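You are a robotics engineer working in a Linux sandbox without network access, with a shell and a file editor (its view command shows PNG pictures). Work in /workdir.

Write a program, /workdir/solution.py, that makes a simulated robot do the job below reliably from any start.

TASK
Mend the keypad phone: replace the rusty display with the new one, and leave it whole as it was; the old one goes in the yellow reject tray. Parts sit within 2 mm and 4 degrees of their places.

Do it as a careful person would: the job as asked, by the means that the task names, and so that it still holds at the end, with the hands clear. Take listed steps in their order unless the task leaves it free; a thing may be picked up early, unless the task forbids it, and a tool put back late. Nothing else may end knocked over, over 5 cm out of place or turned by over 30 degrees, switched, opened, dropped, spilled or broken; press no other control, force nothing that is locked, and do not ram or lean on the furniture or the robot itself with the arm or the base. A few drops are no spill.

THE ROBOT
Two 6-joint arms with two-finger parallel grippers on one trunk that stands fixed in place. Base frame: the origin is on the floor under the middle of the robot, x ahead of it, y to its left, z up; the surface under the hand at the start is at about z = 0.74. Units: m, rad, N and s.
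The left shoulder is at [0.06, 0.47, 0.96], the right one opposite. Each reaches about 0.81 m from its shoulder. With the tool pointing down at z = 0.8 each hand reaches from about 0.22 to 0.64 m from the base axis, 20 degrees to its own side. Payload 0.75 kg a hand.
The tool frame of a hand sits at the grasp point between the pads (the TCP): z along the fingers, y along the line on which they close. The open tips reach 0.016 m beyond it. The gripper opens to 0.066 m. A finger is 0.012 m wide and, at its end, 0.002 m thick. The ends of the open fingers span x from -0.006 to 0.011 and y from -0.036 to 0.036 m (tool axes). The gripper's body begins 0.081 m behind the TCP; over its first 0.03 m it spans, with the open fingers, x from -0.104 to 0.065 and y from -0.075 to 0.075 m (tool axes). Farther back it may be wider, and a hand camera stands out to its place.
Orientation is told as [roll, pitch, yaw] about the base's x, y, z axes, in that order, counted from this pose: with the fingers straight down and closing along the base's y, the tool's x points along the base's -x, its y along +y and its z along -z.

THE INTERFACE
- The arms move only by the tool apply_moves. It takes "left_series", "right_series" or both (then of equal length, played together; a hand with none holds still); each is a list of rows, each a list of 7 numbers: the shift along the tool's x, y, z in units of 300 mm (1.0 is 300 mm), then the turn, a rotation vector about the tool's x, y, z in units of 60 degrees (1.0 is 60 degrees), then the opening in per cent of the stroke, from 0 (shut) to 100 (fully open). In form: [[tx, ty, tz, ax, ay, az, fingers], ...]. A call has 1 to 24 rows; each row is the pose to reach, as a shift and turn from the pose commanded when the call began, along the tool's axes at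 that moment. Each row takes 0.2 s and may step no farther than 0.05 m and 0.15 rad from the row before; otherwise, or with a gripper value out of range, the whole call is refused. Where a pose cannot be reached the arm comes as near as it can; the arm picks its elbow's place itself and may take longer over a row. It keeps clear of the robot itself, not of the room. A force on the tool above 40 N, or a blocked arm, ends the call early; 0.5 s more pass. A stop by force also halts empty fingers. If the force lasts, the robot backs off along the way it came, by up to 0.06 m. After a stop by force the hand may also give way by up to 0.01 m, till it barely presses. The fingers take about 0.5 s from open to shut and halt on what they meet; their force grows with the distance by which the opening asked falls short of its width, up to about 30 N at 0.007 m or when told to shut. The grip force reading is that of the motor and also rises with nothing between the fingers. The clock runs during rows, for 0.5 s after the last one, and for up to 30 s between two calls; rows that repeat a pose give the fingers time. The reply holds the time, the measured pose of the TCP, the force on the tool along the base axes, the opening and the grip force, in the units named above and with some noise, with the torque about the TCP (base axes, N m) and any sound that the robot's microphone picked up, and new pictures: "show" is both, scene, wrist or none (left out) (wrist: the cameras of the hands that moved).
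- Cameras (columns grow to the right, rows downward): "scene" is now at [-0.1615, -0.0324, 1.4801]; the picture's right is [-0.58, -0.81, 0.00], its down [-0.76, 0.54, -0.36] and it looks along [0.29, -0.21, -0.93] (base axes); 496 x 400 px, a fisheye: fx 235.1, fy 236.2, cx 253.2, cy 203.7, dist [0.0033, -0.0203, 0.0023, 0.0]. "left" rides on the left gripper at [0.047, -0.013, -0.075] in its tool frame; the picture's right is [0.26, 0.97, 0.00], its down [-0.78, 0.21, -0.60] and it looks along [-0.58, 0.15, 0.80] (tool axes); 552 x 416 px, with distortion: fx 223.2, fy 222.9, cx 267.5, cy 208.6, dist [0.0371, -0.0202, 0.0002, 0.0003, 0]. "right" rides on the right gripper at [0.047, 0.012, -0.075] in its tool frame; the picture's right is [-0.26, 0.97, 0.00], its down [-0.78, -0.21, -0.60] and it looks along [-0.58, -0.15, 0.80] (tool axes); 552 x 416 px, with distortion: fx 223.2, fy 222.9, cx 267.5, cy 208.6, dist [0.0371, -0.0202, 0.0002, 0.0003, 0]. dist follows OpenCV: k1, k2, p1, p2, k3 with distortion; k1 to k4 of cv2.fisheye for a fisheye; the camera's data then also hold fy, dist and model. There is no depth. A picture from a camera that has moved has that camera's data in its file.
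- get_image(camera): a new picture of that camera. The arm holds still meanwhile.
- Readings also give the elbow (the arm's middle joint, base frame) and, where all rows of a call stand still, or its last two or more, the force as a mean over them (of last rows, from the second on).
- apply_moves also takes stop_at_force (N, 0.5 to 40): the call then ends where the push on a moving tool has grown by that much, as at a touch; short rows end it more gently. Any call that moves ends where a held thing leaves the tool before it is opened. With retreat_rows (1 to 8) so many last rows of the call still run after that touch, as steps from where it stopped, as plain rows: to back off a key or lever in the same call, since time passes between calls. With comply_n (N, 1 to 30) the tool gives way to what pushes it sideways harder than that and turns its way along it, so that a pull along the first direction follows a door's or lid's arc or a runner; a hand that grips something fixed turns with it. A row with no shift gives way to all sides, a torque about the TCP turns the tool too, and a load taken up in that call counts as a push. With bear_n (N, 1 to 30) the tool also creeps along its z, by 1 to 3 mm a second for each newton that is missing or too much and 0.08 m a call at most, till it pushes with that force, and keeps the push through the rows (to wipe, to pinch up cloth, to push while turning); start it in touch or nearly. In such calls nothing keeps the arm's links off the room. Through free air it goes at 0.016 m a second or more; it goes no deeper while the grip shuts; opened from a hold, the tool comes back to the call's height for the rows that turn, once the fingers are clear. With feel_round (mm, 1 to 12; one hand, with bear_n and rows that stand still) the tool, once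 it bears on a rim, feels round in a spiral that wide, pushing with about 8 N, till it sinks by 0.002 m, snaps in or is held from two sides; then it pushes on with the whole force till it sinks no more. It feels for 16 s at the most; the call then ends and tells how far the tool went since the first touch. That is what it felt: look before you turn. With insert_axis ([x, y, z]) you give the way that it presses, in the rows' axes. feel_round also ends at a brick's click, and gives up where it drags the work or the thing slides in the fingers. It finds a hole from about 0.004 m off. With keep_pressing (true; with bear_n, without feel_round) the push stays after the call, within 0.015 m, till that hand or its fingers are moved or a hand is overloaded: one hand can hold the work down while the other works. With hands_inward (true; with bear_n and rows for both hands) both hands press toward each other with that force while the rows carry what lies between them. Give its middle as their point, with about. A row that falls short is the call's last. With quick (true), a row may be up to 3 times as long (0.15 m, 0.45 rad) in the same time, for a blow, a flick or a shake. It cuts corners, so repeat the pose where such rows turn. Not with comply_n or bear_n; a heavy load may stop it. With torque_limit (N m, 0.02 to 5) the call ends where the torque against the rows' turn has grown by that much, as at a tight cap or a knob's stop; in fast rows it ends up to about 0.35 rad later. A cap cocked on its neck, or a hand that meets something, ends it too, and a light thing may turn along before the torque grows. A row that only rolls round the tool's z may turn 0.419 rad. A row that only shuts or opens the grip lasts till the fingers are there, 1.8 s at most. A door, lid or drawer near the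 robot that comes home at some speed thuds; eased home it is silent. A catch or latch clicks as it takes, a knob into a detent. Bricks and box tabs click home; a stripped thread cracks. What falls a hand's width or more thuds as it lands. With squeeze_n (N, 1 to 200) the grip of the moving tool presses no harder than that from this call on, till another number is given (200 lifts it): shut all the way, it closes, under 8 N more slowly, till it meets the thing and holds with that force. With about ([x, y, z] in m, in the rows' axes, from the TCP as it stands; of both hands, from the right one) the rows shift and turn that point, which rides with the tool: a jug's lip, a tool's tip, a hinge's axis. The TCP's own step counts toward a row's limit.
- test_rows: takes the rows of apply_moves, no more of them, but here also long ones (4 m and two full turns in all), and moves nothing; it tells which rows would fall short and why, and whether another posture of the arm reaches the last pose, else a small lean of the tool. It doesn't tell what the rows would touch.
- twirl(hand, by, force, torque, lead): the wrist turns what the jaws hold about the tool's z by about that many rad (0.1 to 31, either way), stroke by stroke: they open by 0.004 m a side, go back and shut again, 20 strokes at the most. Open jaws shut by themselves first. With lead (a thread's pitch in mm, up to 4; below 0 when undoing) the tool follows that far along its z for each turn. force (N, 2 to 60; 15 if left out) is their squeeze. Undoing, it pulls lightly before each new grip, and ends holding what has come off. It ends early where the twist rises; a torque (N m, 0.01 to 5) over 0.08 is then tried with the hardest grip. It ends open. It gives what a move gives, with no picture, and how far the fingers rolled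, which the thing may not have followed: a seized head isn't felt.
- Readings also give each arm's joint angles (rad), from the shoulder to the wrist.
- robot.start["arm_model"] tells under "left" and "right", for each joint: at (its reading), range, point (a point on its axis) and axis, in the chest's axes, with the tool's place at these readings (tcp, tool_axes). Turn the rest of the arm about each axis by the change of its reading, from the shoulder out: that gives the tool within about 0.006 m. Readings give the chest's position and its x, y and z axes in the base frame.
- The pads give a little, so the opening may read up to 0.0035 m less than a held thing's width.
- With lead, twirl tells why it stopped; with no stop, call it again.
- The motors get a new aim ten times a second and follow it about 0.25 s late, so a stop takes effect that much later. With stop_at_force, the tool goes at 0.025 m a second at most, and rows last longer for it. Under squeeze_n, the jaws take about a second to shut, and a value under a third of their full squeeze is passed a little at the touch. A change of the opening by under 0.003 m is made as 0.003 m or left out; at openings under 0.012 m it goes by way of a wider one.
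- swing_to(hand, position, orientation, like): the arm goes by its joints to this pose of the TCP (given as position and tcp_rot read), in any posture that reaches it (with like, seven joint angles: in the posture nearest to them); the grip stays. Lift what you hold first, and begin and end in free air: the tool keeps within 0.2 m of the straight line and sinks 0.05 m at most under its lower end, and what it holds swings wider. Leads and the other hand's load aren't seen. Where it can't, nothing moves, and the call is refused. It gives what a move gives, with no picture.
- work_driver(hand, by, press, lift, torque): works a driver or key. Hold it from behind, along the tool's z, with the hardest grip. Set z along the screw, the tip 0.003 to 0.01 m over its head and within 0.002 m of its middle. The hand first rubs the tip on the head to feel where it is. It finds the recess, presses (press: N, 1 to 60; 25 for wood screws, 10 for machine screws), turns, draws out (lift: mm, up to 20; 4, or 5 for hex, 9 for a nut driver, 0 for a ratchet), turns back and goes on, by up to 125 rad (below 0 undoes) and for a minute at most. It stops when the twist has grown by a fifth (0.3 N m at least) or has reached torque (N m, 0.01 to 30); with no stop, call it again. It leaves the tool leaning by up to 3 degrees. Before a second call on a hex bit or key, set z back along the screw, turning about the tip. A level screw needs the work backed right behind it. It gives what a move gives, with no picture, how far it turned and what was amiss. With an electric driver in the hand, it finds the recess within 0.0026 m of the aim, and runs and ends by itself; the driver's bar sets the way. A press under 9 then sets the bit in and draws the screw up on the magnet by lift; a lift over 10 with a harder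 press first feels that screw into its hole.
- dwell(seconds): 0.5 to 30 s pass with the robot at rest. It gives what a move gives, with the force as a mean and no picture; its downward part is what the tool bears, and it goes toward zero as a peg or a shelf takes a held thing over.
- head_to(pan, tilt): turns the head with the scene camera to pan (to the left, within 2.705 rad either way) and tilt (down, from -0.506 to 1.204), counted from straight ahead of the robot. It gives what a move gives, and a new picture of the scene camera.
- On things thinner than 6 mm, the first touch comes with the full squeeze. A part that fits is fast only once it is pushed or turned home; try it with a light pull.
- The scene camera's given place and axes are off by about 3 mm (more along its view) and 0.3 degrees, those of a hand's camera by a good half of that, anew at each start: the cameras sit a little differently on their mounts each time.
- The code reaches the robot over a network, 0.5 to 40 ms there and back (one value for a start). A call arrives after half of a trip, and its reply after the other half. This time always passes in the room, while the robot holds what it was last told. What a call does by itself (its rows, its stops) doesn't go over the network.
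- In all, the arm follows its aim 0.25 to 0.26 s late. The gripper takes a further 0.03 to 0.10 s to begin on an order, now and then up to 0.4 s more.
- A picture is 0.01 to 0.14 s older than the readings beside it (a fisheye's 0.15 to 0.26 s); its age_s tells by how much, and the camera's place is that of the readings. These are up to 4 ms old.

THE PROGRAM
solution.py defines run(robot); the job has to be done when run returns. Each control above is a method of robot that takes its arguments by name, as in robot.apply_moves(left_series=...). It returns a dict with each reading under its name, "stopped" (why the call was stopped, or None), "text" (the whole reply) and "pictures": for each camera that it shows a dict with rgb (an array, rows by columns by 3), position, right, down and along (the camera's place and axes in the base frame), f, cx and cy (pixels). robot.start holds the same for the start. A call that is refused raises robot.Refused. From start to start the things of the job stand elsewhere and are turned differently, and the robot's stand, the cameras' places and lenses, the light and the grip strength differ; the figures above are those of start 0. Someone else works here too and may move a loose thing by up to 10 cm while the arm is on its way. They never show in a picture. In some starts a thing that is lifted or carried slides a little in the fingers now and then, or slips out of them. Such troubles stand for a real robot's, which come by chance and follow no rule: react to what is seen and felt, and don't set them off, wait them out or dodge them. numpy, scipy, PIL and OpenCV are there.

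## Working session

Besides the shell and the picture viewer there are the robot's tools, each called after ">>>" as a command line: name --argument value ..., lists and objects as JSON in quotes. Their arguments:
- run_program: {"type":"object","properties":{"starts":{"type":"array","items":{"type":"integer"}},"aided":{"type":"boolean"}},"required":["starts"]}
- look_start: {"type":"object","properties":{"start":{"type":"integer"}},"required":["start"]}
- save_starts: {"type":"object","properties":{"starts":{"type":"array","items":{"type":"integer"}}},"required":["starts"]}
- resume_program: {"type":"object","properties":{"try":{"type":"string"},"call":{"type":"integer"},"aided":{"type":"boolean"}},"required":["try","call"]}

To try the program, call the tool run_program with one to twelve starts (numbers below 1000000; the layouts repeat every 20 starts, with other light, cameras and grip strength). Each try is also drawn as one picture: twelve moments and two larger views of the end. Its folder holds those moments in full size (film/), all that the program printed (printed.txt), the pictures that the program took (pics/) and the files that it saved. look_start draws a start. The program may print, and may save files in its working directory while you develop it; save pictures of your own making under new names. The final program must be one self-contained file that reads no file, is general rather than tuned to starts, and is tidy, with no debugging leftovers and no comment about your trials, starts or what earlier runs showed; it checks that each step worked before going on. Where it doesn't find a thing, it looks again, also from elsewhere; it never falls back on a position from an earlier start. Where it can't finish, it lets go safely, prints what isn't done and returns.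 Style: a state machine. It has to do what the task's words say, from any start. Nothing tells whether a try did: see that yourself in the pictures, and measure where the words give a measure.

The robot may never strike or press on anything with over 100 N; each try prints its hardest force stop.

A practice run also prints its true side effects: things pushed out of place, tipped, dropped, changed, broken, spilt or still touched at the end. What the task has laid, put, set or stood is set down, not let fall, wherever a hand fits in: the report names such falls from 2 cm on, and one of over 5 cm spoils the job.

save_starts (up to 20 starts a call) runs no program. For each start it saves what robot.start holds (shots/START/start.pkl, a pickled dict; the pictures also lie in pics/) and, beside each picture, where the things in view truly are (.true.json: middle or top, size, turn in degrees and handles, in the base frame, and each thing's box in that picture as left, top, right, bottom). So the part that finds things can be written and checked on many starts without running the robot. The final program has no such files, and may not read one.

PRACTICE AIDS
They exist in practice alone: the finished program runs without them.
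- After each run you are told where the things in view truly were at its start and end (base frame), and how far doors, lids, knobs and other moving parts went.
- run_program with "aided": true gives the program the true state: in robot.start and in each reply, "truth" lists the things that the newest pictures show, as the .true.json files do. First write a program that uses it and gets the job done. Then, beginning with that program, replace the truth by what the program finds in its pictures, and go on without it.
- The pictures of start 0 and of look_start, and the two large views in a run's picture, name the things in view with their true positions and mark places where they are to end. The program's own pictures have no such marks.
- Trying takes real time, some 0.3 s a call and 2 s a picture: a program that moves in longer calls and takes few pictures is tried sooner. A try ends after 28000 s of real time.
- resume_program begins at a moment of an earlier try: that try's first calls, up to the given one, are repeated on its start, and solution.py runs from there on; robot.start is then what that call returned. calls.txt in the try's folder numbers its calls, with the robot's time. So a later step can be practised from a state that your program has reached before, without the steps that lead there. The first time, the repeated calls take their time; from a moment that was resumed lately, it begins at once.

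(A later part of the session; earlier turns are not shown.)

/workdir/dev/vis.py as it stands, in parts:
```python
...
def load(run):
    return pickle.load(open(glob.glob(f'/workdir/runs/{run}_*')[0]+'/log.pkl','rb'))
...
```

```bash
cd /workdir; ls; ls dev runs; cat dev/vis.py; cat dev/trk.py
```

```text
dev
lay.py
pics
runs
shots
solution.py
start0
tile.py
dev:
__pycache__
base.py
cal1.py
cal2.py
ctl.py
kin.py
trk.py
vis.py
x1.py

runs:
002_start1
003_start0
004_start0
005_start6
006_start10
007_start10
008_start10
009_start10
010_start10
011_start3
import numpy as np, cv2, pickle, glob, json
from scipy.spatial.transform import Rotation as Rot
from scipy.optimize import least_squares
np.set_printoptions(precision=4, suppress=True, linewidth=200)
R0 = np.diag([-1.0, 1.0, -1.0])
def rpy2R(r): return Rot.from_euler('xyz', r).as_matrix() @ R0
def T(R=None,p=(0,0,0)):
    M=np.eye(4); M[:3,3]=p
    if R is not None: M[:3,:3]=R
    return M
def twist(v): return T(Rot.from_rotvec(v[3:]).as_matrix(),v[:3])
def untwist(M): return np.r_[M[:3,3],Rot.from_matrix(M[:3,:3]).as_rotvec()]
inv=np.linalg.inv
def ap(M,P): return np.asarray(P)@M[:3,:3].T+M[:3,3]
def fmt(M):
    v=untwist(M); return '['+' '.join(f'{x*1000:.2f}' for x in v[:3])+' | '+' '.join(f'{np.degrees(x):.2f}' for x in v[3:])+']'
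class Cam:
    def __init__(s,d):
        s.rgb=d['rgb']; s.f=d['f']; s.fy=d['fy']; s.cx=d['cx']; s.cy=d['cy']; s.k=np.array(d['dist'],float)
        R=np.array([d['right'],d['down'],d['along']]).T; U,_,V=np.linalg.svd(R)
        s.T=T(U@V,d['position']); s.K=np.array([[s.f,0,s.cx],[0,s.fy,s.cy],[0,0,1]])
    def px(s,P):
        P=np.asarray(P); z=np.maximum(P[...,2],1e-4); x=P[...,0]/z; y=P[...,1]/z; r2=x*x+y*y; k=s.k
        rc=np.minimum(r2,3.0); g=1+k[0]*rc+k[1]*rc*rc+k[4]*rc**3
        return np.stack([s.f*(x*g+2*k[2]*x*y+k[3]*(r2+2*x*x))+s.cx, s.fy*(y*g+k[2]*(r2+2*y*y)+2*k[3]*x*y)+s.cy],-1)
    def ray(s,uv):
        n=cv2.undistortPointsIter(np.array(uv,float).reshape(-1,1,2),s.K,s.k,None,None,(3,50,1e-9)).reshape(-1,2)
        return np.c_[n,np.ones(len(n))]
    def onz(s,Tc,uv,z):
        d=s.ray(uv)@Tc[:3,:3].T; return Tc[:3,3]+d*((z-Tc[2,3])/d[:,2])[:,None]
    def top(s,Tc,z,x0,x1,y0,y1,res=0.00025):
        """picture up = +x, left=+y"""
        X,Y=np.meshgrid(np.arange(x1,x0,-res),np.arange(y1,y0,-res),indexing='ij')
        uv=s.px(ap(inv(Tc),np.stack([X,Y,X*0+z],-1))).astype(np.float32)
        return cv2.remap(s.rgb,uv[...,0],uv[...,1],cv2.INTER_CUBIC)
def grid(im,x0,x1,y0,y1,res=0.00025,step=0.01):
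    im=np.ascontiguousarray(im)
    for x in np.arange(np.ceil(x0/step)*step,x1,step):
        r=int(round((x1-x)/res)); cv2.line(im,(0,r),(6,r),(0,255,255),1); cv2.putText(im,f'{x*1000:.0f}',(7,r+4),0,0.35,(0,255,255),1)
        for y in np.arange(np.ceil(y0/step)*step,y1,step):
            c=int(round((y1-y)/res)); im[max(r-1,0):r+2,c:c+1]=(0,255,255); im[r:r+1,max(c-1,0):c+2]=(0,255,255)
    for y in np.arange(np.ceil(y0/step)*step,y1,step):
        c=int(round((y1-y)/res)); cv2.putText(im,f'{y*1000:.0f}',(c-8,10),0,0.35,(0,255,255),1)
    return im
def show(ims,cols=None,name='v'):
    cols=cols or len(ims); h=max(i.shape[0] for i in ims); w=max(i.shape[1] for i in ims)
    ims=[np.pad(i,((0,h-i.shape[0]),(0,w-i.shape[1]),(0,0))) for i in ims]
    while len(ims)%cols: ims.append(ims[0]*0)
    cv2.imwrite(f'/workdir/pics/{name}.png',np.vstack([np.hstack(ims[i:i+cols]) for i in range(0,len(ims),cols)])[...,::-1])
def load(run):
    return pickle.load(open(glob.glob(f'/workdir/runs/{run}_*')[0]+'/log.pkl','rb'))
def plot(ys,w=750,h=160,xs=None,title=''):
    im=np.full((h,w,3),255,np.uint8); a=np.concatenate([np.ravel(y) for y in ys]); lo,hi=np.nanmin(a),np.nanmax(a); hi=max(hi,lo+1e-9)
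    for t in np.linspace(lo,hi,5):
        r=int(h-8-(t-lo)/(hi-lo)*(h-20)); cv2.line(im,(45,r),(w,r),(225,225,225)); cv2.putText(im,f'{t:.1f}',(0,r+4),0,.35,(0,0,0))
    for y,col in zip(ys,[(0,0,220),(220,0,0),(0,150,0),(200,120,0),(150,0,150),(0,0,0)]):
        x=np.arange(len(y)) if xs is None else np.array(xs); P=np.c_[48+(x-x.min())/(np.ptp(x)+1e-9)*(w-55),h-8-(np.array(y)-lo)/(hi-lo)*(h-20)].astype(np.int32)
        if xs is None: cv2.polylines(im,[P],False,col,1,cv2.LINE_AA)
        for p in P: cv2.circle(im,tuple(map(int,p)),1,col,-1)
    cv2.putText(im,title,(60,12),0,.4,(0,0,0)); return im
from vis import *
from scipy.ndimage import gaussian_filter1d
COL=dict(bright=(.33,.34,.33),dark=(-.33,-.34,-.33),red=(1,-.5,-.5),green=(-.8,1,-.2),blue=(-1,0,1),orange=(1,0,-1),yellow=(.5,.5,-1),
         notred=(-1,.5,.5),any=(0,0,0))
# an edge set is an array with rows: point(3) tangent(3) outward(3) colour(3) facing(3) group(1)
def seg(a,b,out,col,step=0.002,face=(0,0,0),grp=0,n=None):
    a=np.array(a,float);b=np.array(b,float); L=np.linalg.norm(b-a); n=n or max(1,int(round(L/step)))
    t=(np.arange(n)+.5)/n
    return np.c_[a+t[:,None]*(b-a),np.tile(np.r_[(b-a)/L,out,COL[col],face,grp],(n,1))]
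def circ(c,r,col,n=12,a0=0,a1=2*np.pi,grp=0):
    t=a0+(np.arange(n)+.5)/n*(a1-a0); o=np.c_[np.cos(t),np.sin(t),0*t]
    return np.c_[np.array(c)+r*o,-o[:,1],o[:,0],0*t,o,np.tile(np.r_[COL[col],0,0,0,grp],(n,1))]
def rect(x0,x1,y0,y1,z,col,r=0.001,step=0.002,grp=0,nx=None,ny=None,sides='nfrl'):
    E=dict(n=((x0,y0+r,z),(x0,y1-r,z),(-1,0,0),ny),f=((x1,y0+r,z),(x1,y1-r,z),(1,0,0),ny),r=((x0+r,y0,z),(x1-r,y0,z),(0,-1,0),nx),l=((x0+r,y1,z),(x1-r,y1,z),(0,1,0),nx))
    return np.vstack([seg(*E[k][:3],col,step,grp=grp,n=E[k][3]) for k in sides])
def slab(x0,x1,y0,y1,z0,z1,col,r=0.001,**kw):
    """silhouette of a box seen from above: the foot of the faces that are seen, the top of the others"""
    a=rect(x0,x1,y0,y1,z0,col,r,**kw); a[:,12:15]=a[:,6:9]
    b=rect(x0,x1,y0,y1,z1,col,r,**kw); b[:,12:15]=-b[:,6:9]
    return np.vstack([a,b])
def blocked(P,eye,box,margin=0.0):
    lo=np.array(box[0::2])-margin; hi=np.array(box[1::2])+margin; d=eye-P; d[np.abs(d)<1e-9]=1e-9
    a=(lo-P)/d; b=(hi-P)/d; t0=np.minimum(a,b).max(1); t1=np.maximum(a,b).min(1)
    return (t0<t1)&(t1>0.01)&(t0<1)
def visible(c,E,Tb,boxes=(),mask=None):
    """Tb: body in camera; boxes: (T body in camera, box, margin)"""
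    eye=inv(Tb)[:3,3]; v=eye-E[:,:3]; v/=np.linalg.norm(v,axis=1)[:,None]
    ok=((E[:,12:15]*v).sum(1)>=0)
    Pc=ap(Tb,E[:,:3]); uv=c.px(Pc); h,w=c.rgb.shape[:2]
    ok&=(Pc[:,2]>0.01)&(uv[:,0]>3)&(uv[:,0]<w-4)&(uv[:,1]>3)&(uv[:,1]<h-4)
    for To,box,m in boxes:
        Ti=inv(To); ok&=~blocked(ap(Ti,Pc),Ti[:3,3],box,m)
    if mask is not None:
        i=np.clip(uv.round().astype(int),0,[w-1,h-1]); ok&=~mask[i[:,1],i[:,0]]
    return ok
def profile(c,E,Tb,rng):
    uv=c.px(ap(Tb,E[:,:3])); t=c.px(ap(Tb,E[:,:3]+E[:,3:6]*1e-4))-uv; t/=np.linalg.norm(t,axis=1)[:,None]
    o=c.px(ap(Tb,E[:,:3]+E[:,6:9]*1e-4))-uv; n=np.c_[t[:,1],-t[:,0]]; n*=np.sign((n*o).sum(1))[:,None]
    s=np.arange(-rng-2,rng+2.01,.5)
    if not hasattr(c,'img'): c.img=c.rgb.astype(np.float32)
    pr=0
    for k in (-1.2,0,1.2):
        g=(uv[:,None]+n[:,None]*s[None,:,None]+k*t[:,None]).astype(np.float32)
        pr=pr+cv2.remap(c.img,g[...,0],g[...,1],cv2.INTER_LINEAR,borderMode=cv2.BORDER_REPLICATE)/3
    d=-gaussian_filter1d(pr,1.4,axis=1,order=1,mode='nearest')*2
    r=(d*E[:,None,9:12]).sum(2); anyc=~E[:,9:12].any(1)
    r[anyc]=np.sqrt((d[anyc]**2).mean(2))
    return uv,n,s,r
def measure(c,E,Tb,rng,thr=2.5):
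    uv,n,s,r=profile(c,E,Tb,rng)
    pk=np.zeros(r.shape,bool); pk[:,1:-1]=(r[:,1:-1]>=r[:,:-2])&(r[:,1:-1]>r[:,2:])
    sc=np.where(pk&(r>thr)&(np.abs(s)<=rng),np.sqrt(np.maximum(r,0))*np.exp(-0.5*(s/(0.8*rng))**2),0)
    j=np.clip(sc.argmax(1),1,len(s)-2); i=np.arange(len(E)); ok=sc[i,j]>0
    a,b,d=r[i,j-1],r[i,j],r[i,j+1]; off=s[j]+.5*np.clip(.5*(a-d)/np.minimum(a-2*b+d,-1e-6),-.5,.5)
    return uv+n*off[:,None],n,ok*np.clip(b/12,0.2,1),b
def track(c,E,T0,sig,boxes=(),mask=None,rngs=(10,6,4,2.5,2),own=(),Tinit=None):
    """pose of a body in the camera; sig: prior spread (body axes)"""
    x=np.zeros(6) if Tinit is None else untwist(inv(T0)@Tinit); sig=np.array(sig)
    for rng in rngs:
        Tb=T0@twist(x); v=visible(c,E,Tb,list(boxes)+[(Tb,b,m) for b,m in own],mask); Ev=E[v]
        q,n,w,_=measure(c,Ev,Tb,rng)
        res=lambda x:((c.px(ap(T0@twist(x),Ev[:,:3]))-q)*n).sum(1)
        for it in range(4):
            r=res(x); J=np.stack([(res(x+d)-r)/1e-6 for d in np.eye(6)*1e-6],1)
            k=max(0.5,rng/(2+it)); W=w/(1+(r/k)**2)**2/(max(rng/3,1)**2)
            H=J.T@(J*W[:,None])+np.diag(sig**-2.); x=x-np.linalg.solve(H,J.T@(W*r)+x/sig**2)
    r=res(x)
    return T0@twist(x),dict(E=Ev,q=q,n=n,w=w,r=r,good=((np.abs(r)<1)&(w>0)).mean() if len(r) else 0,cov=inv(H),v=v)
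def overlay(c,items,sc=2):
    im=cv2.resize(c.rgb,None,fx=sc,fy=sc,interpolation=cv2.INTER_CUBIC)
    for Tb,info in items:
        uv=c.px(ap(Tb,info['E'][:,:3]))
        for p,r,w in zip(uv,info['r'],info['w']):
            col=(0,0,255) if w==0 else (0,255,0) if abs(r)<.5 else (255,255,0) if abs(r)<1 else (255,0,255)
            cv2.circle(im,tuple(int(round(a*16)) for a in (p+.5)*sc-.5),16,col,-1,cv2.LINE_AA,4)
    return im
def darkmask(c):
    g=cv2.GaussianBlur(c.rgb.max(2),(0,0),1.5); m=(g<0.3*np.percentile(g,70)).astype(np.uint8); m[:125]=0
    m=cv2.morphologyEx(m,cv2.MORPH_OPEN,np.ones((5,5),np.uint8))
    return cv2.dilate(m,np.ones((11,11),np.uint8))>0
def bundle(views,model,d0,free,rngs=(4,3,2,2,1.5),dsig=0.002):
    """views: list of dict(c,T,mask,key). model(d,key)->(E,own boxes). fits all poses and the free dims"""
    d=dict(d0); 
    for rng in rngs:
        M=[]
        for v in views:
            E,own=model(d,v.get('key')); ok=visible(v['c'],E,v['T'],[(v['T'],b,m) for b,m in own]+v.get('boxes',[]),v.get('mask'))
            q,n,w,b=measure(v['c'],E[ok],v['T'],rng); M.append((ok,q,n,w))
        for it in range(3):
            H=np.diag(np.ones(len(free))/dsig**2); g=np.array([(d[k]-d0[k])/dsig**2 for k in free]); S=[]
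            keys=set(v.get('key') for v in views)
            Es={key:[model(d,key)[0]]+[model({**d,k:d[k]+1e-6},key)[0] for k in free] for key in keys}
            for v,(ok,q,n,w) in zip(views,M):
                EE=Es[v.get('key')]
                f=lambda E,Tb:((v['c'].px(ap(Tb,E[ok,:3]))-q)*n).sum(1)
                r=f(EE[0],v['T']); W=w/(1+(r/max(.5,rng/(2+it)))**2)**2
                A=np.stack([(f(EE[0],v['T']@twist(e))-r)/1e-6 for e in np.eye(6)*1e-6],1)
                B=np.stack([(f(E,v['T'])-r)/1e-6 for E in EE[1:]],1) if free else np.zeros((len(r),0))
                pw=np.array(v['sig'])**-2. if 'sig' in v else np.array([1e4]*3+[1e2]*3)
                Ai=inv(A.T@(A*W[:,None])+np.diag(pw)); AB=A.T@(B*W[:,None]); Ar=A.T@(W*r)+(pw*untwist(inv(v['T0'])@v['T']) if 'sig' in v else 0)
                H+=B.T@(B*W[:,None])-AB.T@Ai@AB; g=g+B.T@(W*r)-AB.T@Ai@Ar; S.append((Ai,AB,Ar))
                v['info']=dict(E=EE[0][ok],r=r,w=w)
            dx=-np.linalg.solve(H,g) if free else np.zeros(0)
            for k,x in zip(free,dx): d[k]+=x
            for v,(Ai,AB,Ar) in zip(views,S): v['T']=v['T']@twist(-Ai@(Ar+AB@dx))
    sd=np.sqrt(np.diag(inv(H))) if free else []
    print(' '.join(f'{k}={d[k]*1000:.2f}({s*1000:.2f})' for k,s in zip(free,sd)))
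    print('good',[round(float(((np.abs(v['info']['r'])<.7)&(v['info']['w']>0)).mean()),2) for v in views])
    return d
```

```bash
cd /workdir; cat dev/kin.py; cat dev/ctl.py; cat dev/cal1.py; cat dev/cal2.py; cat solution.py
```

```text
from vis import *
class Kin:
    def __init__(s,start,side):
        m=start['arm_model'][side]; J=[0,1,3,4,5,6]
        s.at=np.array(m['at'])[J]; s.pt=np.array(m['point'])[J]+start['chest position']; s.ax=np.array(m['axis'])[J]; s.ax/=np.linalg.norm(s.ax,axis=1)[:,None]
        U,_,V=np.linalg.svd(np.array(m['tool_axes']).T); s.T0=T(U@V,np.array(m['tcp'])+start['chest position'])
    def fk(s,q,jac=False):
        M=np.eye(4); A=[];P=[]
        for a,p,d in zip(s.ax,s.pt,q-s.at):
            A.append(M[:3,:3]@a); P.append(ap(M,p)); R=Rot.from_rotvec(a*d).as_matrix(); M=M@T(R,p-R@p)
        M=M@s.T0
        if not jac: return M
        A=np.array(A); return M,np.vstack([np.cross(A,M[:3,3]-np.array(P)).T,A.T])
    def ik(s,Tt,q):
        q=np.array(q,float)
        for i in range(20):
            M,J=s.fk(q,True); e=np.r_[Tt[:3,3]-M[:3,3],Rot.from_matrix(Tt[:3,:3]@M[:3,:3].T).as_rotvec()]
            q+=np.linalg.solve(J.T@J+1e-6*np.eye(6),J.T@e)
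            if np.abs(e).max()<1e-7: break
        return q
def Tread(rep,side): return T(rpy2R(rep[side+'_tcp_rot']),rep[side+'_position'])
def qread(rep,side): return np.array(rep[side+'_joint angles'])[[0,1,3,4,5,6]]
import sys; sys.path.insert(0,'/workdir/dev')
from trk import *; from kin import *
LOG=[]; STEPS=[]
def dump(): pickle.dump(LOG,open('log.pkl','wb')); pickle.dump(STEPS,open('steps.pkl','wb'))
def pose(p,rpy=(0,0,0)): return T(rpy2R(rpy),p)
def diff(A,B): return T(A[:3,:3]@B[:3,:3].T,A[:3,3]-B[:3,3])
class Arm:
    def __init__(s,robot,side,start=None):
        s.r=robot; s.side=side; start=start or robot.start; s.K=Kin(start,side); s.take(start); s.g=100.; s.E=np.eye(4); s.aim=s.T.copy(); s.qa=s.q.copy()
        s.lag=np.array([[-3,3,-2,-4,-6,-3],[4,32,20,4,2,3]])/1000.   # reading - aim when going up / down
    def take(s,rep):
        s.rep=rep; s.T=Tread(rep,s.side); s.qr=qread(rep,s.side); s.q=s.K.ik(s.T,s.qr); s.w=rep[s.side+'_width']; s.f=np.array(rep[s.side+'_force'])
    def swing(s,Tt):
        rep=s.r.swing_to(hand=s.side,position=[float(x) for x in Tt[:3,3]],orientation=[float(x) for x in Rot.from_matrix(Tt[:3,:3]@R0).as_euler('xyz')])
        s.take(rep); s.aim=Tt.copy(); s.qa=s.K.ik(Tt,s.q)
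    def send(s,Q,g=None,**kw):
        if g is not None: s.g=g
        Ts=[s.K.fk(q) for q in Q]; V=[untwist(inv(s.aim)@M) for M in Ts]
        rows=[[*map(float,v[:3]/0.3),*map(float,v[3:]/(np.pi/3)),float(s.g)] for v in V]
        q0=s.q.copy(); qa0=s.qa.copy(); rep=s.r.apply_moves(**{s.side+'_series':rows},**kw); s.take(rep); s.aim=Ts[-1]; s.qa=np.array(Q[-1])
        STEPS.append((s.side,q0,qa0,np.array(Q),s.q.copy(),s.qr,s.f,rep[s.side+'_wrist_torque'],s.w))
        extra=[l for l in rep['text'].split('\n') if not l.startswith(('left_','right_','left joints','right joints','clock','chest','head'))]
        if rep['stopped'] or extra: print('  !!',rep['stopped'],extra)
        return q0
    def true(s): return s.E@s.T
    def move(s,Tt,step=0.025,learn=True,tol=0.0007,**kw):
        Tr=inv(s.E)@Tt; d=untwist(diff(Tr,s.T)); n=max(1,int(np.ceil(max(np.linalg.norm(d[:3])/step,np.linalg.norm(d[3:])/0.1))))
        assert np.linalg.norm(Tr[:3,3]-0.2*Tr[:3,2]-s.K.pt[1])<0.603
        Q=[]; q=s.q; off=s.q-s.qa; ref=s.q.copy()
        for i in range(1,n+1):
            q=s.K.ik(T(Rot.from_rotvec(d[3:]*i/n).as_matrix()@s.T[:3,:3],s.T[:3,3]+d[:3]*i/n),q); e=q-ref
            off=np.where(e>tol,s.lag[0],np.where(e<-tol,s.lag[1],off)); ref=np.where(np.abs(e)>tol,q,ref); Q.append(ref-off)
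        for i in range(0,n,24): q0=s.send(Q[i:i+24],**kw)
        if learn and n==1:
            m=s.q-q0; o=s.q-s.qa
            for j in range(6):
                if abs(e[j])>tol:
                    k=int(e[j]<0)
                    if m[j]*np.sign(e[j])>0.0012: s.lag[k,j]+=0.4*(o[j]-s.lag[k,j])
                    else: s.lag[k,j]-=np.sign(e[j])*0.0006
    def settle(s,Tt,tol=0.0005,n=10,**kw):
        for i in range(n):
            d=untwist(diff(Tt,s.true()))
            if np.linalg.norm(d[:3])<tol and np.linalg.norm(d[3:])<tol*12: break
            s.move(Tt,**kw)
        print('  settle',i,fmt(diff(s.true(),Tt)))
    def grip(s,w,rows=2,**kw): s.send([s.qa]*rows,g=w/0.066*100,**kw)
    def say(s,tag=''): print(tag,s.side,'t',s.rep['clock'],fmt(s.true()@T(R0)),'lag',((s.q-s.qa)*1000).round(0),'f',s.f,'w',s.w,'gf',s.rep[s.side+'_finger_force'])
    def pic(s,tag=''):
        rep=dict(s.rep); rep.update(s.r.get_image(camera=s.side)); rep['E']=s.E.copy(); LOG.append((tag,s.side,rep)); s.c=Cam(rep['pictures'][s.side]); s.truth=rep.get('truth'); return s.c
    def tell(s):
        for t in s.truth or []:
            if any(k in t['name'] for k in ['plug','lead',' phone','shell','leaflet','box','parts','reject']): continue
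            print('     #',t['name'],t['centre'],t['yaw'],t['tilt'],t['foot_top_z'])
import sys; sys.path.insert(0,'/workdir/dev')
from trk import *; from kin import *
d0=dict(px0=-88,px1=88,py=42,pz=6,sx0=-76.3,sx1=76.5,sy=32.3,sr=3.35,jz=29,j0=-69.3,j1=-58.5,j2=58.3,j3=69.2,jy=17,
 cz=45.5,lx=38.5,lr=5.5,gx=22.3,gs=3.2,gy=6.5,
 hz=39.2,hz0=34.5,hlx=38.5,hlr=4.6,hlz=43,sp0=16,sp1=28.5,spy=9,spz=42.5,la0=-22,la1=-8,lay=15.2,
 bx=-16,bz=44.7,bo=2,bc0=-37.5,bc1=-29.5,bcy=9,
 pbz=34.2,s0=0,s1=26.2,sy2=20.5,sz=36.2,g0=-29.3,g1=-13,gy2=13.3,gz=35,hx=50.5,hy=15.2,
 dx=21,dz=33,f1=15.5,fy=7.8,c0=8,c1=13,cy=5,cz2=33.2,
 k0=-46.3,k1=-5.3,ky=19,kz=32.5,kx=-25.5,ks=7,kdy=12,kr=1.4,e0=48.5,e1=55,ey=6.2,ez=31)
d0={k:v/1000 for k,v in d0.items()}
def model(d,key):
    E=[slab(d['px0'],d['px1'],-d['py'],d['py'],0,d['pz'],'dark',.007,nx=60,ny=26)]
    E+=[circ((x,y,d['pz']),d['sr'],'bright') for x in (d['sx0'],d['sx1']) for y in (-d['sy'],d['sy'])]
    if key!='cov': E+=[rect(d['j0'],d['j1'],-d['jy'],d['jy'],d['jz'],'orange',nx=4,ny=14),rect(d['j2'],d['j3'],-d['jy'],d['jy'],d['jz'],'orange',nx=4,ny=14)]
    else: E+=[rect(d['j0'],d['j1'],-d['jy'],d['jy'],d['jz'],'orange',nx=4,ny=14,sides='nrl')]
    B=[((-.057,.057,-.024,.024,.026,.0295),0),((-.069,.069,-.0168,.0168,.007,.028),0),((.07,.096,-.009,.009,.018,.038),0)]
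    if key=='cov':
        E+=[rect(-.058,.058,-.025,.025,d['cz'],'red',.005,nx=50,ny=20),circ((d['lx'],0,d['cz']),d['lr'],'notred',16)]; B+=[((-.0575,.0575,-.0245,.0245,.03,.045),0)]
    if key in('bat','cha'):
        E+=[rect(-.056,.056,-.023,.023,d['hz'],'bright',.004,nx=50,ny=20),circ((d['hlx'],0,d['hlz']),d['hlr'],'dark',8,-1.3,1.3),
            rect(d['sp0'],d['sp1'],-d['spy'],d['spy'],d['spz'],'dark',.003,nx=4,ny=7,sides='f')]; B+=[((-.0555,.0555,-.0225,.0225,.0345,.0385),0)]
    if key=='cha': E+=[rect(d['la0'],d['la1'],-d['lay'],d['lay'],d['hz'],'bright',nx=6,ny=14)]
    if key=='bat':
        b=d['bx']; E+=[rect(b-.0265,b+.0265,-.017,.017,d['bz'],'blue',nx=24,ny=16,sides='n'),rect(b-.0265,d['bo'],-.017,.017,d['bz'],'blue',nx=22,ny=16,sides='rl'),
            rect(d['bo'],b+.0265,-.017,.017,d['bz'],'orange',nx=3,ny=16),rect(d['bc0'],d['bc1'],-d['bcy'],d['bcy'],d['bz'],'bright',nx=4,ny=9)]
        B+=[((-.042,.010,-.0165,.0165,.039,.044),0)]
    if key=='pcb':
        E+=[rect(-.054,-.001,-.021,.021,d['pbz'],'green',nx=26,ny=20,sides='nrl'),rect(.028,.054,-.021,.021,d['pbz'],'green',nx=12,ny=20,sides='frl'),
            rect(d['s0'],d['s1'],-d['sy2'],d['sy2'],d['sz'],'bright',nx=12,ny=20),rect(d['g0'],d['g1'],-d['gy2'],d['gy2'],d['gz'],'orange',nx=8,ny=13)]
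        B+=[((-.0535,.0535,-.0205,.0205,.033,.0337),0),((0.001,.025,-.020,.020,.034,.0357),0)]
    if key in('dis','shell'):
        E+=[rect(d['k0'],d['k1'],-d['ky'],d['ky'],d['kz'],'bright',.004,nx=18,ny=16),rect(d['e0'],d['e1'],-d['ey'],d['ey'],d['ez'],'bright',nx=3,ny=6)]
        E+=[circ((d['kx']+i*d['ks'],j*d['kdy'],d['kz']),d['kr'],'dark',4) for i in range(-2,3) for j in (-1,0,1)]
    if key=='dis':
        x=d['dx']; E+=[rect(x-.023,x+.023,-.019,.019,d['dz'],'bright',nx=22,ny=18),rect(x-.022,d['f1'],-d['fy'],d['fy'],d['dz'],'orange',nx=8,ny=8,sides='frl'),
            rect(d['c0'],d['c1'],-d['cy'],d['cy'],d['cz2'],'dark',nx=2,ny=5)]
        B+=[((-.0015,.0435,-.0185,.0185,.029,.0325),0)]
    return np.vstack(E),B
if __name__=='__main__':
    W=T(p=[.385,-.11,.74]); Ec=W@twist(np.array([0,.006,.002,.03,.0,-.01]))@inv(W)
    views=[]
    for run,tags in (('006',dict(top='cov',side='cov')),('008',dict(a='cov',b='cov',v='bat')),('009',dict(v1='bat',v2='cha',v3='pcb',bat_a='bat',bat_b='bat',cha_a='cha',cha_b='cha')),('010',dict(v4='dis',v5='shell',pcb_a='pcb',pcb_b='pcb',dis_b='dis'))):
        n5=0
        for l in load(run):
            if l[0] not in tags: continue
            if l[0]=='v5':
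                n5+=1
                if n5>3: continue
            c=Cam(l[2]['pictures']['right']); m=darkmask(c); E,own=model(d0,tags[l[0]]); best=None
            for ec in (Ec,np.eye(4),W@twist(np.array([0,.003,.002,.015,.02,-.02]))@inv(W)):
                T0=inv(ec@c.T)@W
                Tb,info=track(c,E,T0,[.004]*3+[.02]*3,mask=m,own=own,rngs=(20,14,10,6,4,3))
                if best is None or info['good']>best[1]: best=(Tb,info['good'])
            views.append(dict(c=c,T=best[0],mask=m,T0=T0,key=tags[l[0]],tag=l[0]))
    d=bundle(views,model,d0,[k for k in d0 if k not in('cz','gx','gs','gy','hz0','hx','hy')],rngs=(5,4,3,2,2,1.5,1.5),dsig=.001)
    pickle.dump((views,d),open('/tmp/views.pkl','wb'))
    I=[4,10,15,22,24,33,38,43,47]
    show([overlay(views[i]['c'],[(views[i]['T'],views[i]['info'])],1.15)[:290] for i in I],3)
import sys; sys.path.insert(0,'/workdir/dev')
from trk import *; from kin import *
d0=dict(a=.005,tb=.0008,bx=.012,by=.008,cx=-.004,cy=0.0,tc=0.0)
def model(d,w):
    E=[]; a=d['a']
    for s in (-1,1):
        y=w/2
        E+=[seg((-a*.75,s*y,.016),(a*.75,s*y,.016),(0,-s,1),'dark',n=8)]
        p=np.array([a,s*(y+d['tb']),.016]); v=np.array([d['bx'],s*d['by'],-.03]); E+=[seg(p+.08*v,p+v,(1,0,0),'dark',n=20)]
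        p=np.array([-a,s*(y+d['tc']),.016]); v=np.array([d['cx'],s*d['cy'],-.03]); E+=[seg(p+.08*v,p+v,(-1,-s,0),'dark',n=20)]
    return np.vstack(E),[]
def init(c,T0,E):
    best=None
    for dx in np.arange(-.006,.0061,.003):
        for dy in np.arange(-.006,.0061,.003):
            Tb,info=track(c,E,T0,[.003]*3+[.003]*3,rngs=(6,4,3),Tinit=T0@T(p=(dx,dy,0)))
            sc=(info['w']*np.exp(-(info['r']/1.5)**2)).sum()
            if best is None or sc>best[0]: best=(sc,Tb)
    return best[1]
if __name__=='__main__':
    st=pickle.load(open(f'shots/5/start.pkl','rb')); c=Cam(st['pictures']['right']); T0=inv(c.T)@Tread(st,'right')
    # first guess from hand-read points
    obs=[((316,298-0),(331,328),(150,378),(285,540)),((570,232),(570,268),(860,246),(700,505))]
    obs=(np.array(obs,float)+.5)/1.7-.5
    def f(x):
        d=dict(zip(d0,x[:7])); Tb=T0@T(p=x[7:10]); r=[]
        for s,o in zip((-1,1),obs):
            a=d['a']; P=np.array([[a,s*(.033+d['tb']),.016],[-a,s*.033,.016]]); V=np.array([[d['bx'],s*d['by'],-.03],[d['cx'],s*d['cy'],-.03]])
            u=c.px(ap(Tb,P)); u2=c.px(ap(Tb,P+V)); r+=list((u-o[:2]).ravel())
            for k in (0,1): t=(u2[k]-u[k])/np.linalg.norm(u2[k]-u[k]); e=o[2+k]-u[k]; r.append(t[0]*e[1]-t[1]*e[0])
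        return np.r_[r,x[6]*1e4,x[7:]*100]
    r=least_squares(f,np.r_[list(d0.values()),0,0,0],x_scale=.001); print(r.x*1000,r.fun); d0=dict(zip(d0,r.x[:7]))
    views=[]
    for s in range(20):
        st=pickle.load(open(f'shots/{s}/start.pkl','rb'))
        for side in ('left','right'):
            c=Cam(st['pictures'][side]); T0=inv(c.T)@Tread(st,side)
            views.append(dict(c=c,T0=T0,T=init(c,T0,model(d0,.066)[0]),key=.066,sig=[.003]*3+[.002]*3))
    d=bundle(views,model,d0,[k for k in d0 if k!='tc'],rngs=(4,3,2,2,2),dsig=.003)
    X=np.array([untwist(inv(v['T0'])@v['T']) for v in views])*1000
    for k in (0,1): print(X[k::2].mean(0),X[k::2].std(0))
    print(X[21]); print(X[:,:3].round(1).reshape(20,6))
    show([overlay(v['c'],[(v['T'],v['info'])],1.5)[170:480,100:750] for v in views[10:12]+views[20:22]],2)
import sys; sys.path.insert(0,'/workdir/dev')
from ctl import *
def run(robot):
  try:
    R=Arm(robot,'right'); L=Arm(robot,'left')
    L.swing(pose([0.3,0.3,1.0])); R.swing(pose([0.385,-0.11,0.88]))
    for d in ([1]*45+[-1]*45)*2:
        R.send([R.qa+d*np.array([1,2,1.6,1,1,1])*0.001])
    for d in ([1]*9+[-1]*9)*2:
        R.send([R.qa+k*d*np.array([1,2,1.6,1,1,1])*0.001 for k in range(1,6)])
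  finally: dump()
```

View /workdir/pics/v.png

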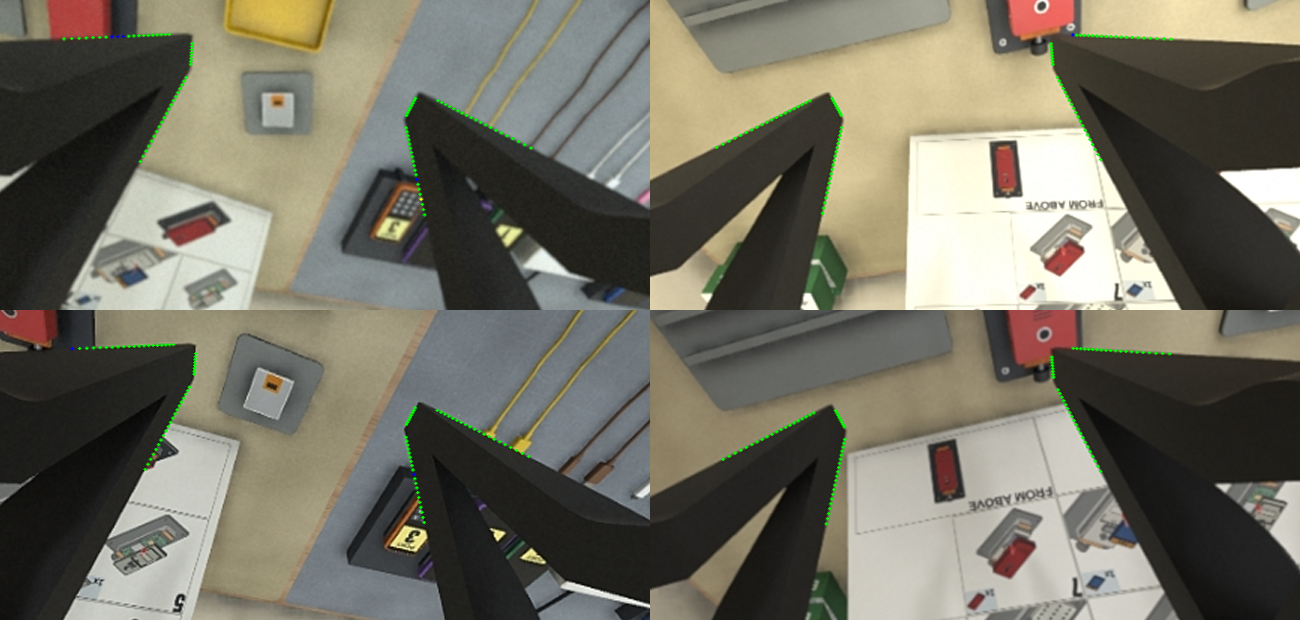

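View /workdir/start0/pics/000_scene.png

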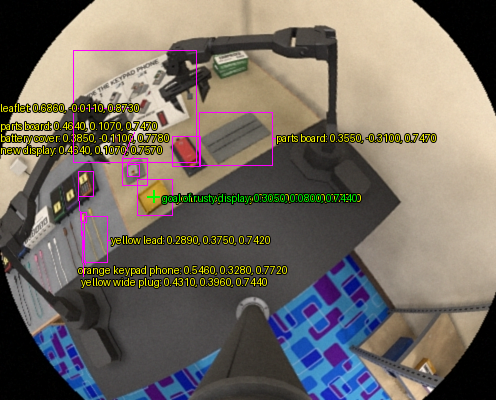

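```bash
cd /workdir; cat shots/0/pics/*scene*.true.json | head -c 5000; echo; ls shots/0/pics; cat start0/pics/000_scene.json; cat lay.py tile.py
```

```text
{"time_s": 0.0, "things": [{"name": "new display", "centre": [0.464, 0.107, 0.757], "size": [0.038, 0.046, 0.004], "yaw": -99.0, "tilt": 0, "foot_top_z": [0.755, 0.759], "box": [127, 164, 139, 176]}, {"name": "front shell", "centre": [0.385, -0.11, 0.771], "size": [0.05, 0.116, 0.011], "yaw": -90.0, "tilt": 0, "foot_top_z": [0.766, 0.777]}, {"name": "battery cover", "centre": [0.385, -0.11, 0.778], "size": [0.05, 0.116, 0.016], "yaw": -90.0, "tilt": 0, "foot_top_z": [0.77, 0.785], "box": [172, 136, 200, 166]}, {"name": "rejects", "top": [0.305, 0.08, 0.744], "size": [0.104, 0.084], "yaw": -87.0}, {"name": "yellow reject tray", "centre": [0.305, 0.08, 0.751], "size": [0.11, 0.09, 0.022], "yaw": -87.0, "tilt": 0, "foot_top_z": [0.74, 0.762], "box": [137, 179, 172, 215]}, {"name": "parts board", "centre": [0.355, -0.31, 0.747], "size": [0.25, 0.15, 0.015], "yaw": -90.0, "tilt": 0, "foot_top_z": [0.74, 0.755], "box": [199, 112, 272, 165]}, {"name": "parts board", "centre": [0.464, 0.107, 0.747], "size": [0.09, 0.09, 0.015], "yaw": -98.0, "tilt": 0, "foot_top_z": [0.74, 0.755], "box": [122, 158, 147, 185]}, {"name": "yellow small plug", "centre": [0.431, 0.354, 0.744], "size": [0.012, 0.008, 0.03], "yaw": -90.0, "tilt": 90, "foot_top_z": [0.74, 0.748]}, {"name": "leaflet", "centre": [0.686, -0.011, 0.873], "size": [0.42, 0.193, 0.265], "yaw": -98.0, "tilt": 0, "foot_top_z": [0.74, 1.005], "box": [73, 50, 196, 162]}, {"name": "orange keypad phone", "centre": [0.546, 0.328, 0.772], "size": [0.048, 0.112, 0.014], "yaw": -90.0, "tilt": 0, "foot_top_z": [0.765, 0.779], "box": [78, 171, 93, 196]}, {"name": "yellow lead", "centre":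 [0.289, 0.375, 0.742], "corners": [[0.409, 0.354, 0.744], [0.405, 0.396, 0.744], [0.187, 0.39, 0.742], [0.189, 0.357, 0.742]], "top_z": 0.744, "box": [84, 216, 107, 262]}, {"name": "yellow wide plug", "centre": [0.431, 0.396, 0.744], "size": [0.016, 0.009, 0.037], "yaw": -90.0, "tilt": 90, "foot_top_z": [0.74, 0.749], "box": [81, 212, 86, 222]}]}
000_left.json
000_left.png
000_left.true.json
000_right.json
000_right.png
000_right.true.json
000_scene.json
000_scene.png
000_scene.true.json
{"position": [-0.1615, -0.0324, 1.4801], "right": [-0.5806, -0.8142, 0.0], "down": [-0.7589, 0.5411, -0.3624], "along": [0.295, -0.2104, -0.932], "f": 235.1, "cx": 253.2, "cy": 203.7, "fy": 236.2, "dist": [0.0033, -0.0203, 0.0023, 0.0], "model": "fisheye", "age_s": 0.161}import json,pickle,numpy as np,cv2
for s in range(20):
    th={}
    for c in ['scene','left','right']:
        for t in json.load(open(f'shots/{s}/pics/000_{c}.true.json'))['things']:
            th[(t['name'],tuple(t.get('size',[])))]=t
    d=pickle.load(open(f'shots/{s}/start.pkl','rb'))
    print('==',s,d['left_position'],d['right_position'],d['head pan, tilt'],d['chest position'], d['pictures']['scene']['position'])
    for k,t in th.items():
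        if any(w in k[0] for w in ['plug','lead','rejects','shell']):continue
        print('   ',k,t.get('centre'),t.get('yaw'))
for c in ['scene','left','right']:
    ims=[cv2.imread(f'shots/{s}/pics/000_{c}.png') for s in range(20)]
    print([i.shape for i in ims][:20])
    ims=[cv2.resize(i,(496,400) if c=='scene' else (500,377)) for i in ims]
    cv2.imwrite(f'pics/all_{c}.png',np.vstack([np.hstack(ims[r*4:r*4+4]) for r in range(5)]))
import sys,cv2,numpy as np,glob
# tile.py run cols scale [crop x0,y0,x1,y1] names...
run=glob.glob(f'runs/{sys.argv[1]}_*')[0]; cols=int(sys.argv[2]); sc=float(sys.argv[3]); a=sys.argv[4:]
crop=None
if ',' in a[0]: crop=list(map(int,a[0].split(','))); a=a[1:]
ims=[]
for n in a:
    for f in sorted(glob.glob(f'{run}/pics/{n}*.png')):
        im=cv2.imread(f)
        if im.shape[0]!=416: im=cv2.resize(im,(552,416))
        if crop: im=im[crop[1]:crop[3],crop[0]:crop[2]]
        im=cv2.resize(im,None,fx=sc,fy=sc,interpolation=cv2.INTER_CUBIC)
        cv2.putText(im,f.split('/')[-1][:-4],(3,14),0,0.5,(255,0,255),1); ims.append(im)
while len(ims)%cols: ims.append(ims[0]*0)
cv2.imwrite('pics/v.png',np.vstack([np.hstack(ims[i:i+cols]) for i in range(0,len(ims),cols)]))
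```

```bash
cd /workdir; python3 -c "
import sys; sys.path.insert(0,'dev')
from kin import *
for r in ('006','008','009','010'):
    L=load(r); print(r,[(i,l[0],round(l[2][l[1]+'_position'][2],3),round(l[2][l[1]+'_width'],3)) for i,l in enumerate(L)])
"
```

```text
006 [(0, 'top', 0.881, 0.066), (1, 'top', 0.831, 0.066), (2, 'top', 0.805, 0.066), (3, 'side', 0.827, 0.066), (4, 'side', 0.829, 0.066), (5, 'side', 0.805, 0.066), (6, 'board', 0.857, 0.066), (7, 'disp', 0.804, 0.066), (8, 'disp', 0.796, 0.066)]
008 [(0, 'a', 0.82, 0.066), (1, 'b', 0.791, 0.066), (2, 'c', 0.794, 0.049), (3, 'd', 0.822, 0.049), (4, 'e', 0.859, 0.049), (5, 'e', 0.852, 0.049), (6, 'f', 0.777, 0.049), (7, 'g', 0.777, 0.062), (8, 'h', 0.852, 0.062), (9, 'v', 0.879, 0.062), (10, 'v', 0.818, 0.062), (11, 'v', 0.819, 0.062), (12, 'v', 0.823, 0.062), (13, 'v', 0.859, 0.062)]
009 [(0, 'v1', 0.862, 0.066), (1, 'v1', 0.806, 0.066), (2, 'v1', 0.802, 0.066), (3, 'v1', 0.801, 0.066), (4, 'v1', 0.805, 0.066), (5, 'v1', 0.859, 0.066), (6, 'bat_a', 0.806, 0.048), (7, 'bat_b', 0.797, 0.048), (8, 'bat_c', 0.798, 0.033), (9, 'bat_d', 0.811, 0.033), (10, 'bat_e', 0.85, 0.033), (11, 'bat_e', 0.85, 0.033), (12, 'bat_f', 0.777, 0.033), (13, 'bat_g', 0.777, 0.044), (14, 'bat_h', 0.828, 0.044), (15, 'v2', 0.858, 0.044), (16, 'v2', 0.805, 0.044), (17, 'v2', 0.801, 0.044), (18, 'v2', 0.801, 0.044), (19, 'v2', 0.805, 0.044), (20, 'v2', 0.858, 0.044), (21, 'cha_a', 0.802, 0.06), (22, 'cha_b', 0.792, 0.06), (23, 'cha_c', 0.791, 0.045), (24, 'cha_d', 0.805, 0.045), (25, 'cha_e', 0.851, 0.045), (26, 'cha_e', 0.848, 0.045), (27, 'cha_f', 0.774, 0.045), (28, 'cha_g', 0.773, 0.056), (29, 'cha_h', 0.828, 0.056), (30, 'v3', 0.858, 0.056), (31, 'v3', 0.8, 0.056), (32, 'v3', 0.799, 0.056), (33, 'v3', 0.797, 0.056), (34, 'v3', 0.801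, 0.056), (35, 'v3', 0.859, 0.056)]
010 [(0, 'pcb_a', 0.797, 0.056), (1, 'pcb_b', 0.786, 0.056), (2, 'pcb_c', 0.787, 0.041), (3, 'pcb_d', 0.801, 0.041), (4, 'pcb_e', 0.849, 0.041), (5, 'pcb_e', 0.846, 0.041), (6, 'pcb_f', 0.769, 0.041), (7, 'pcb_g', 0.769, 0.052), (8, 'pcb_h', 0.824, 0.052), (9, 'v4', 0.861, 0.052), (10, 'v4', 0.798, 0.052), (11, 'v4', 0.796, 0.052), (12, 'v4', 0.794, 0.052), (13, 'v4', 0.798, 0.052), (14, 'v4', 0.86, 0.052), (15, 'dis_b', 0.786, 0.052), (16, 'dis_c', 0.786, 0.037), (17, 'dis_d', 0.8, 0.037), (18, 'dis_e', 0.852, 0.037), (19, 'dis_e', 0.838, 0.037), (20, 'dis_f', 0.758, 0.037), (21, 'dis_g', 0.758, 0.05), (22, 'dis_h', 0.795, 0.05), (23, 'v5', 0.861, 0.066), (24, 'v5', 0.796, 0.066), (25, 'v5', 0.796, 0.066), (26, 'v5', 0.791, 0.066), (27, 'v5', 0.796, 0.066), (28, 'v5', 0.861, 0.066)]
```

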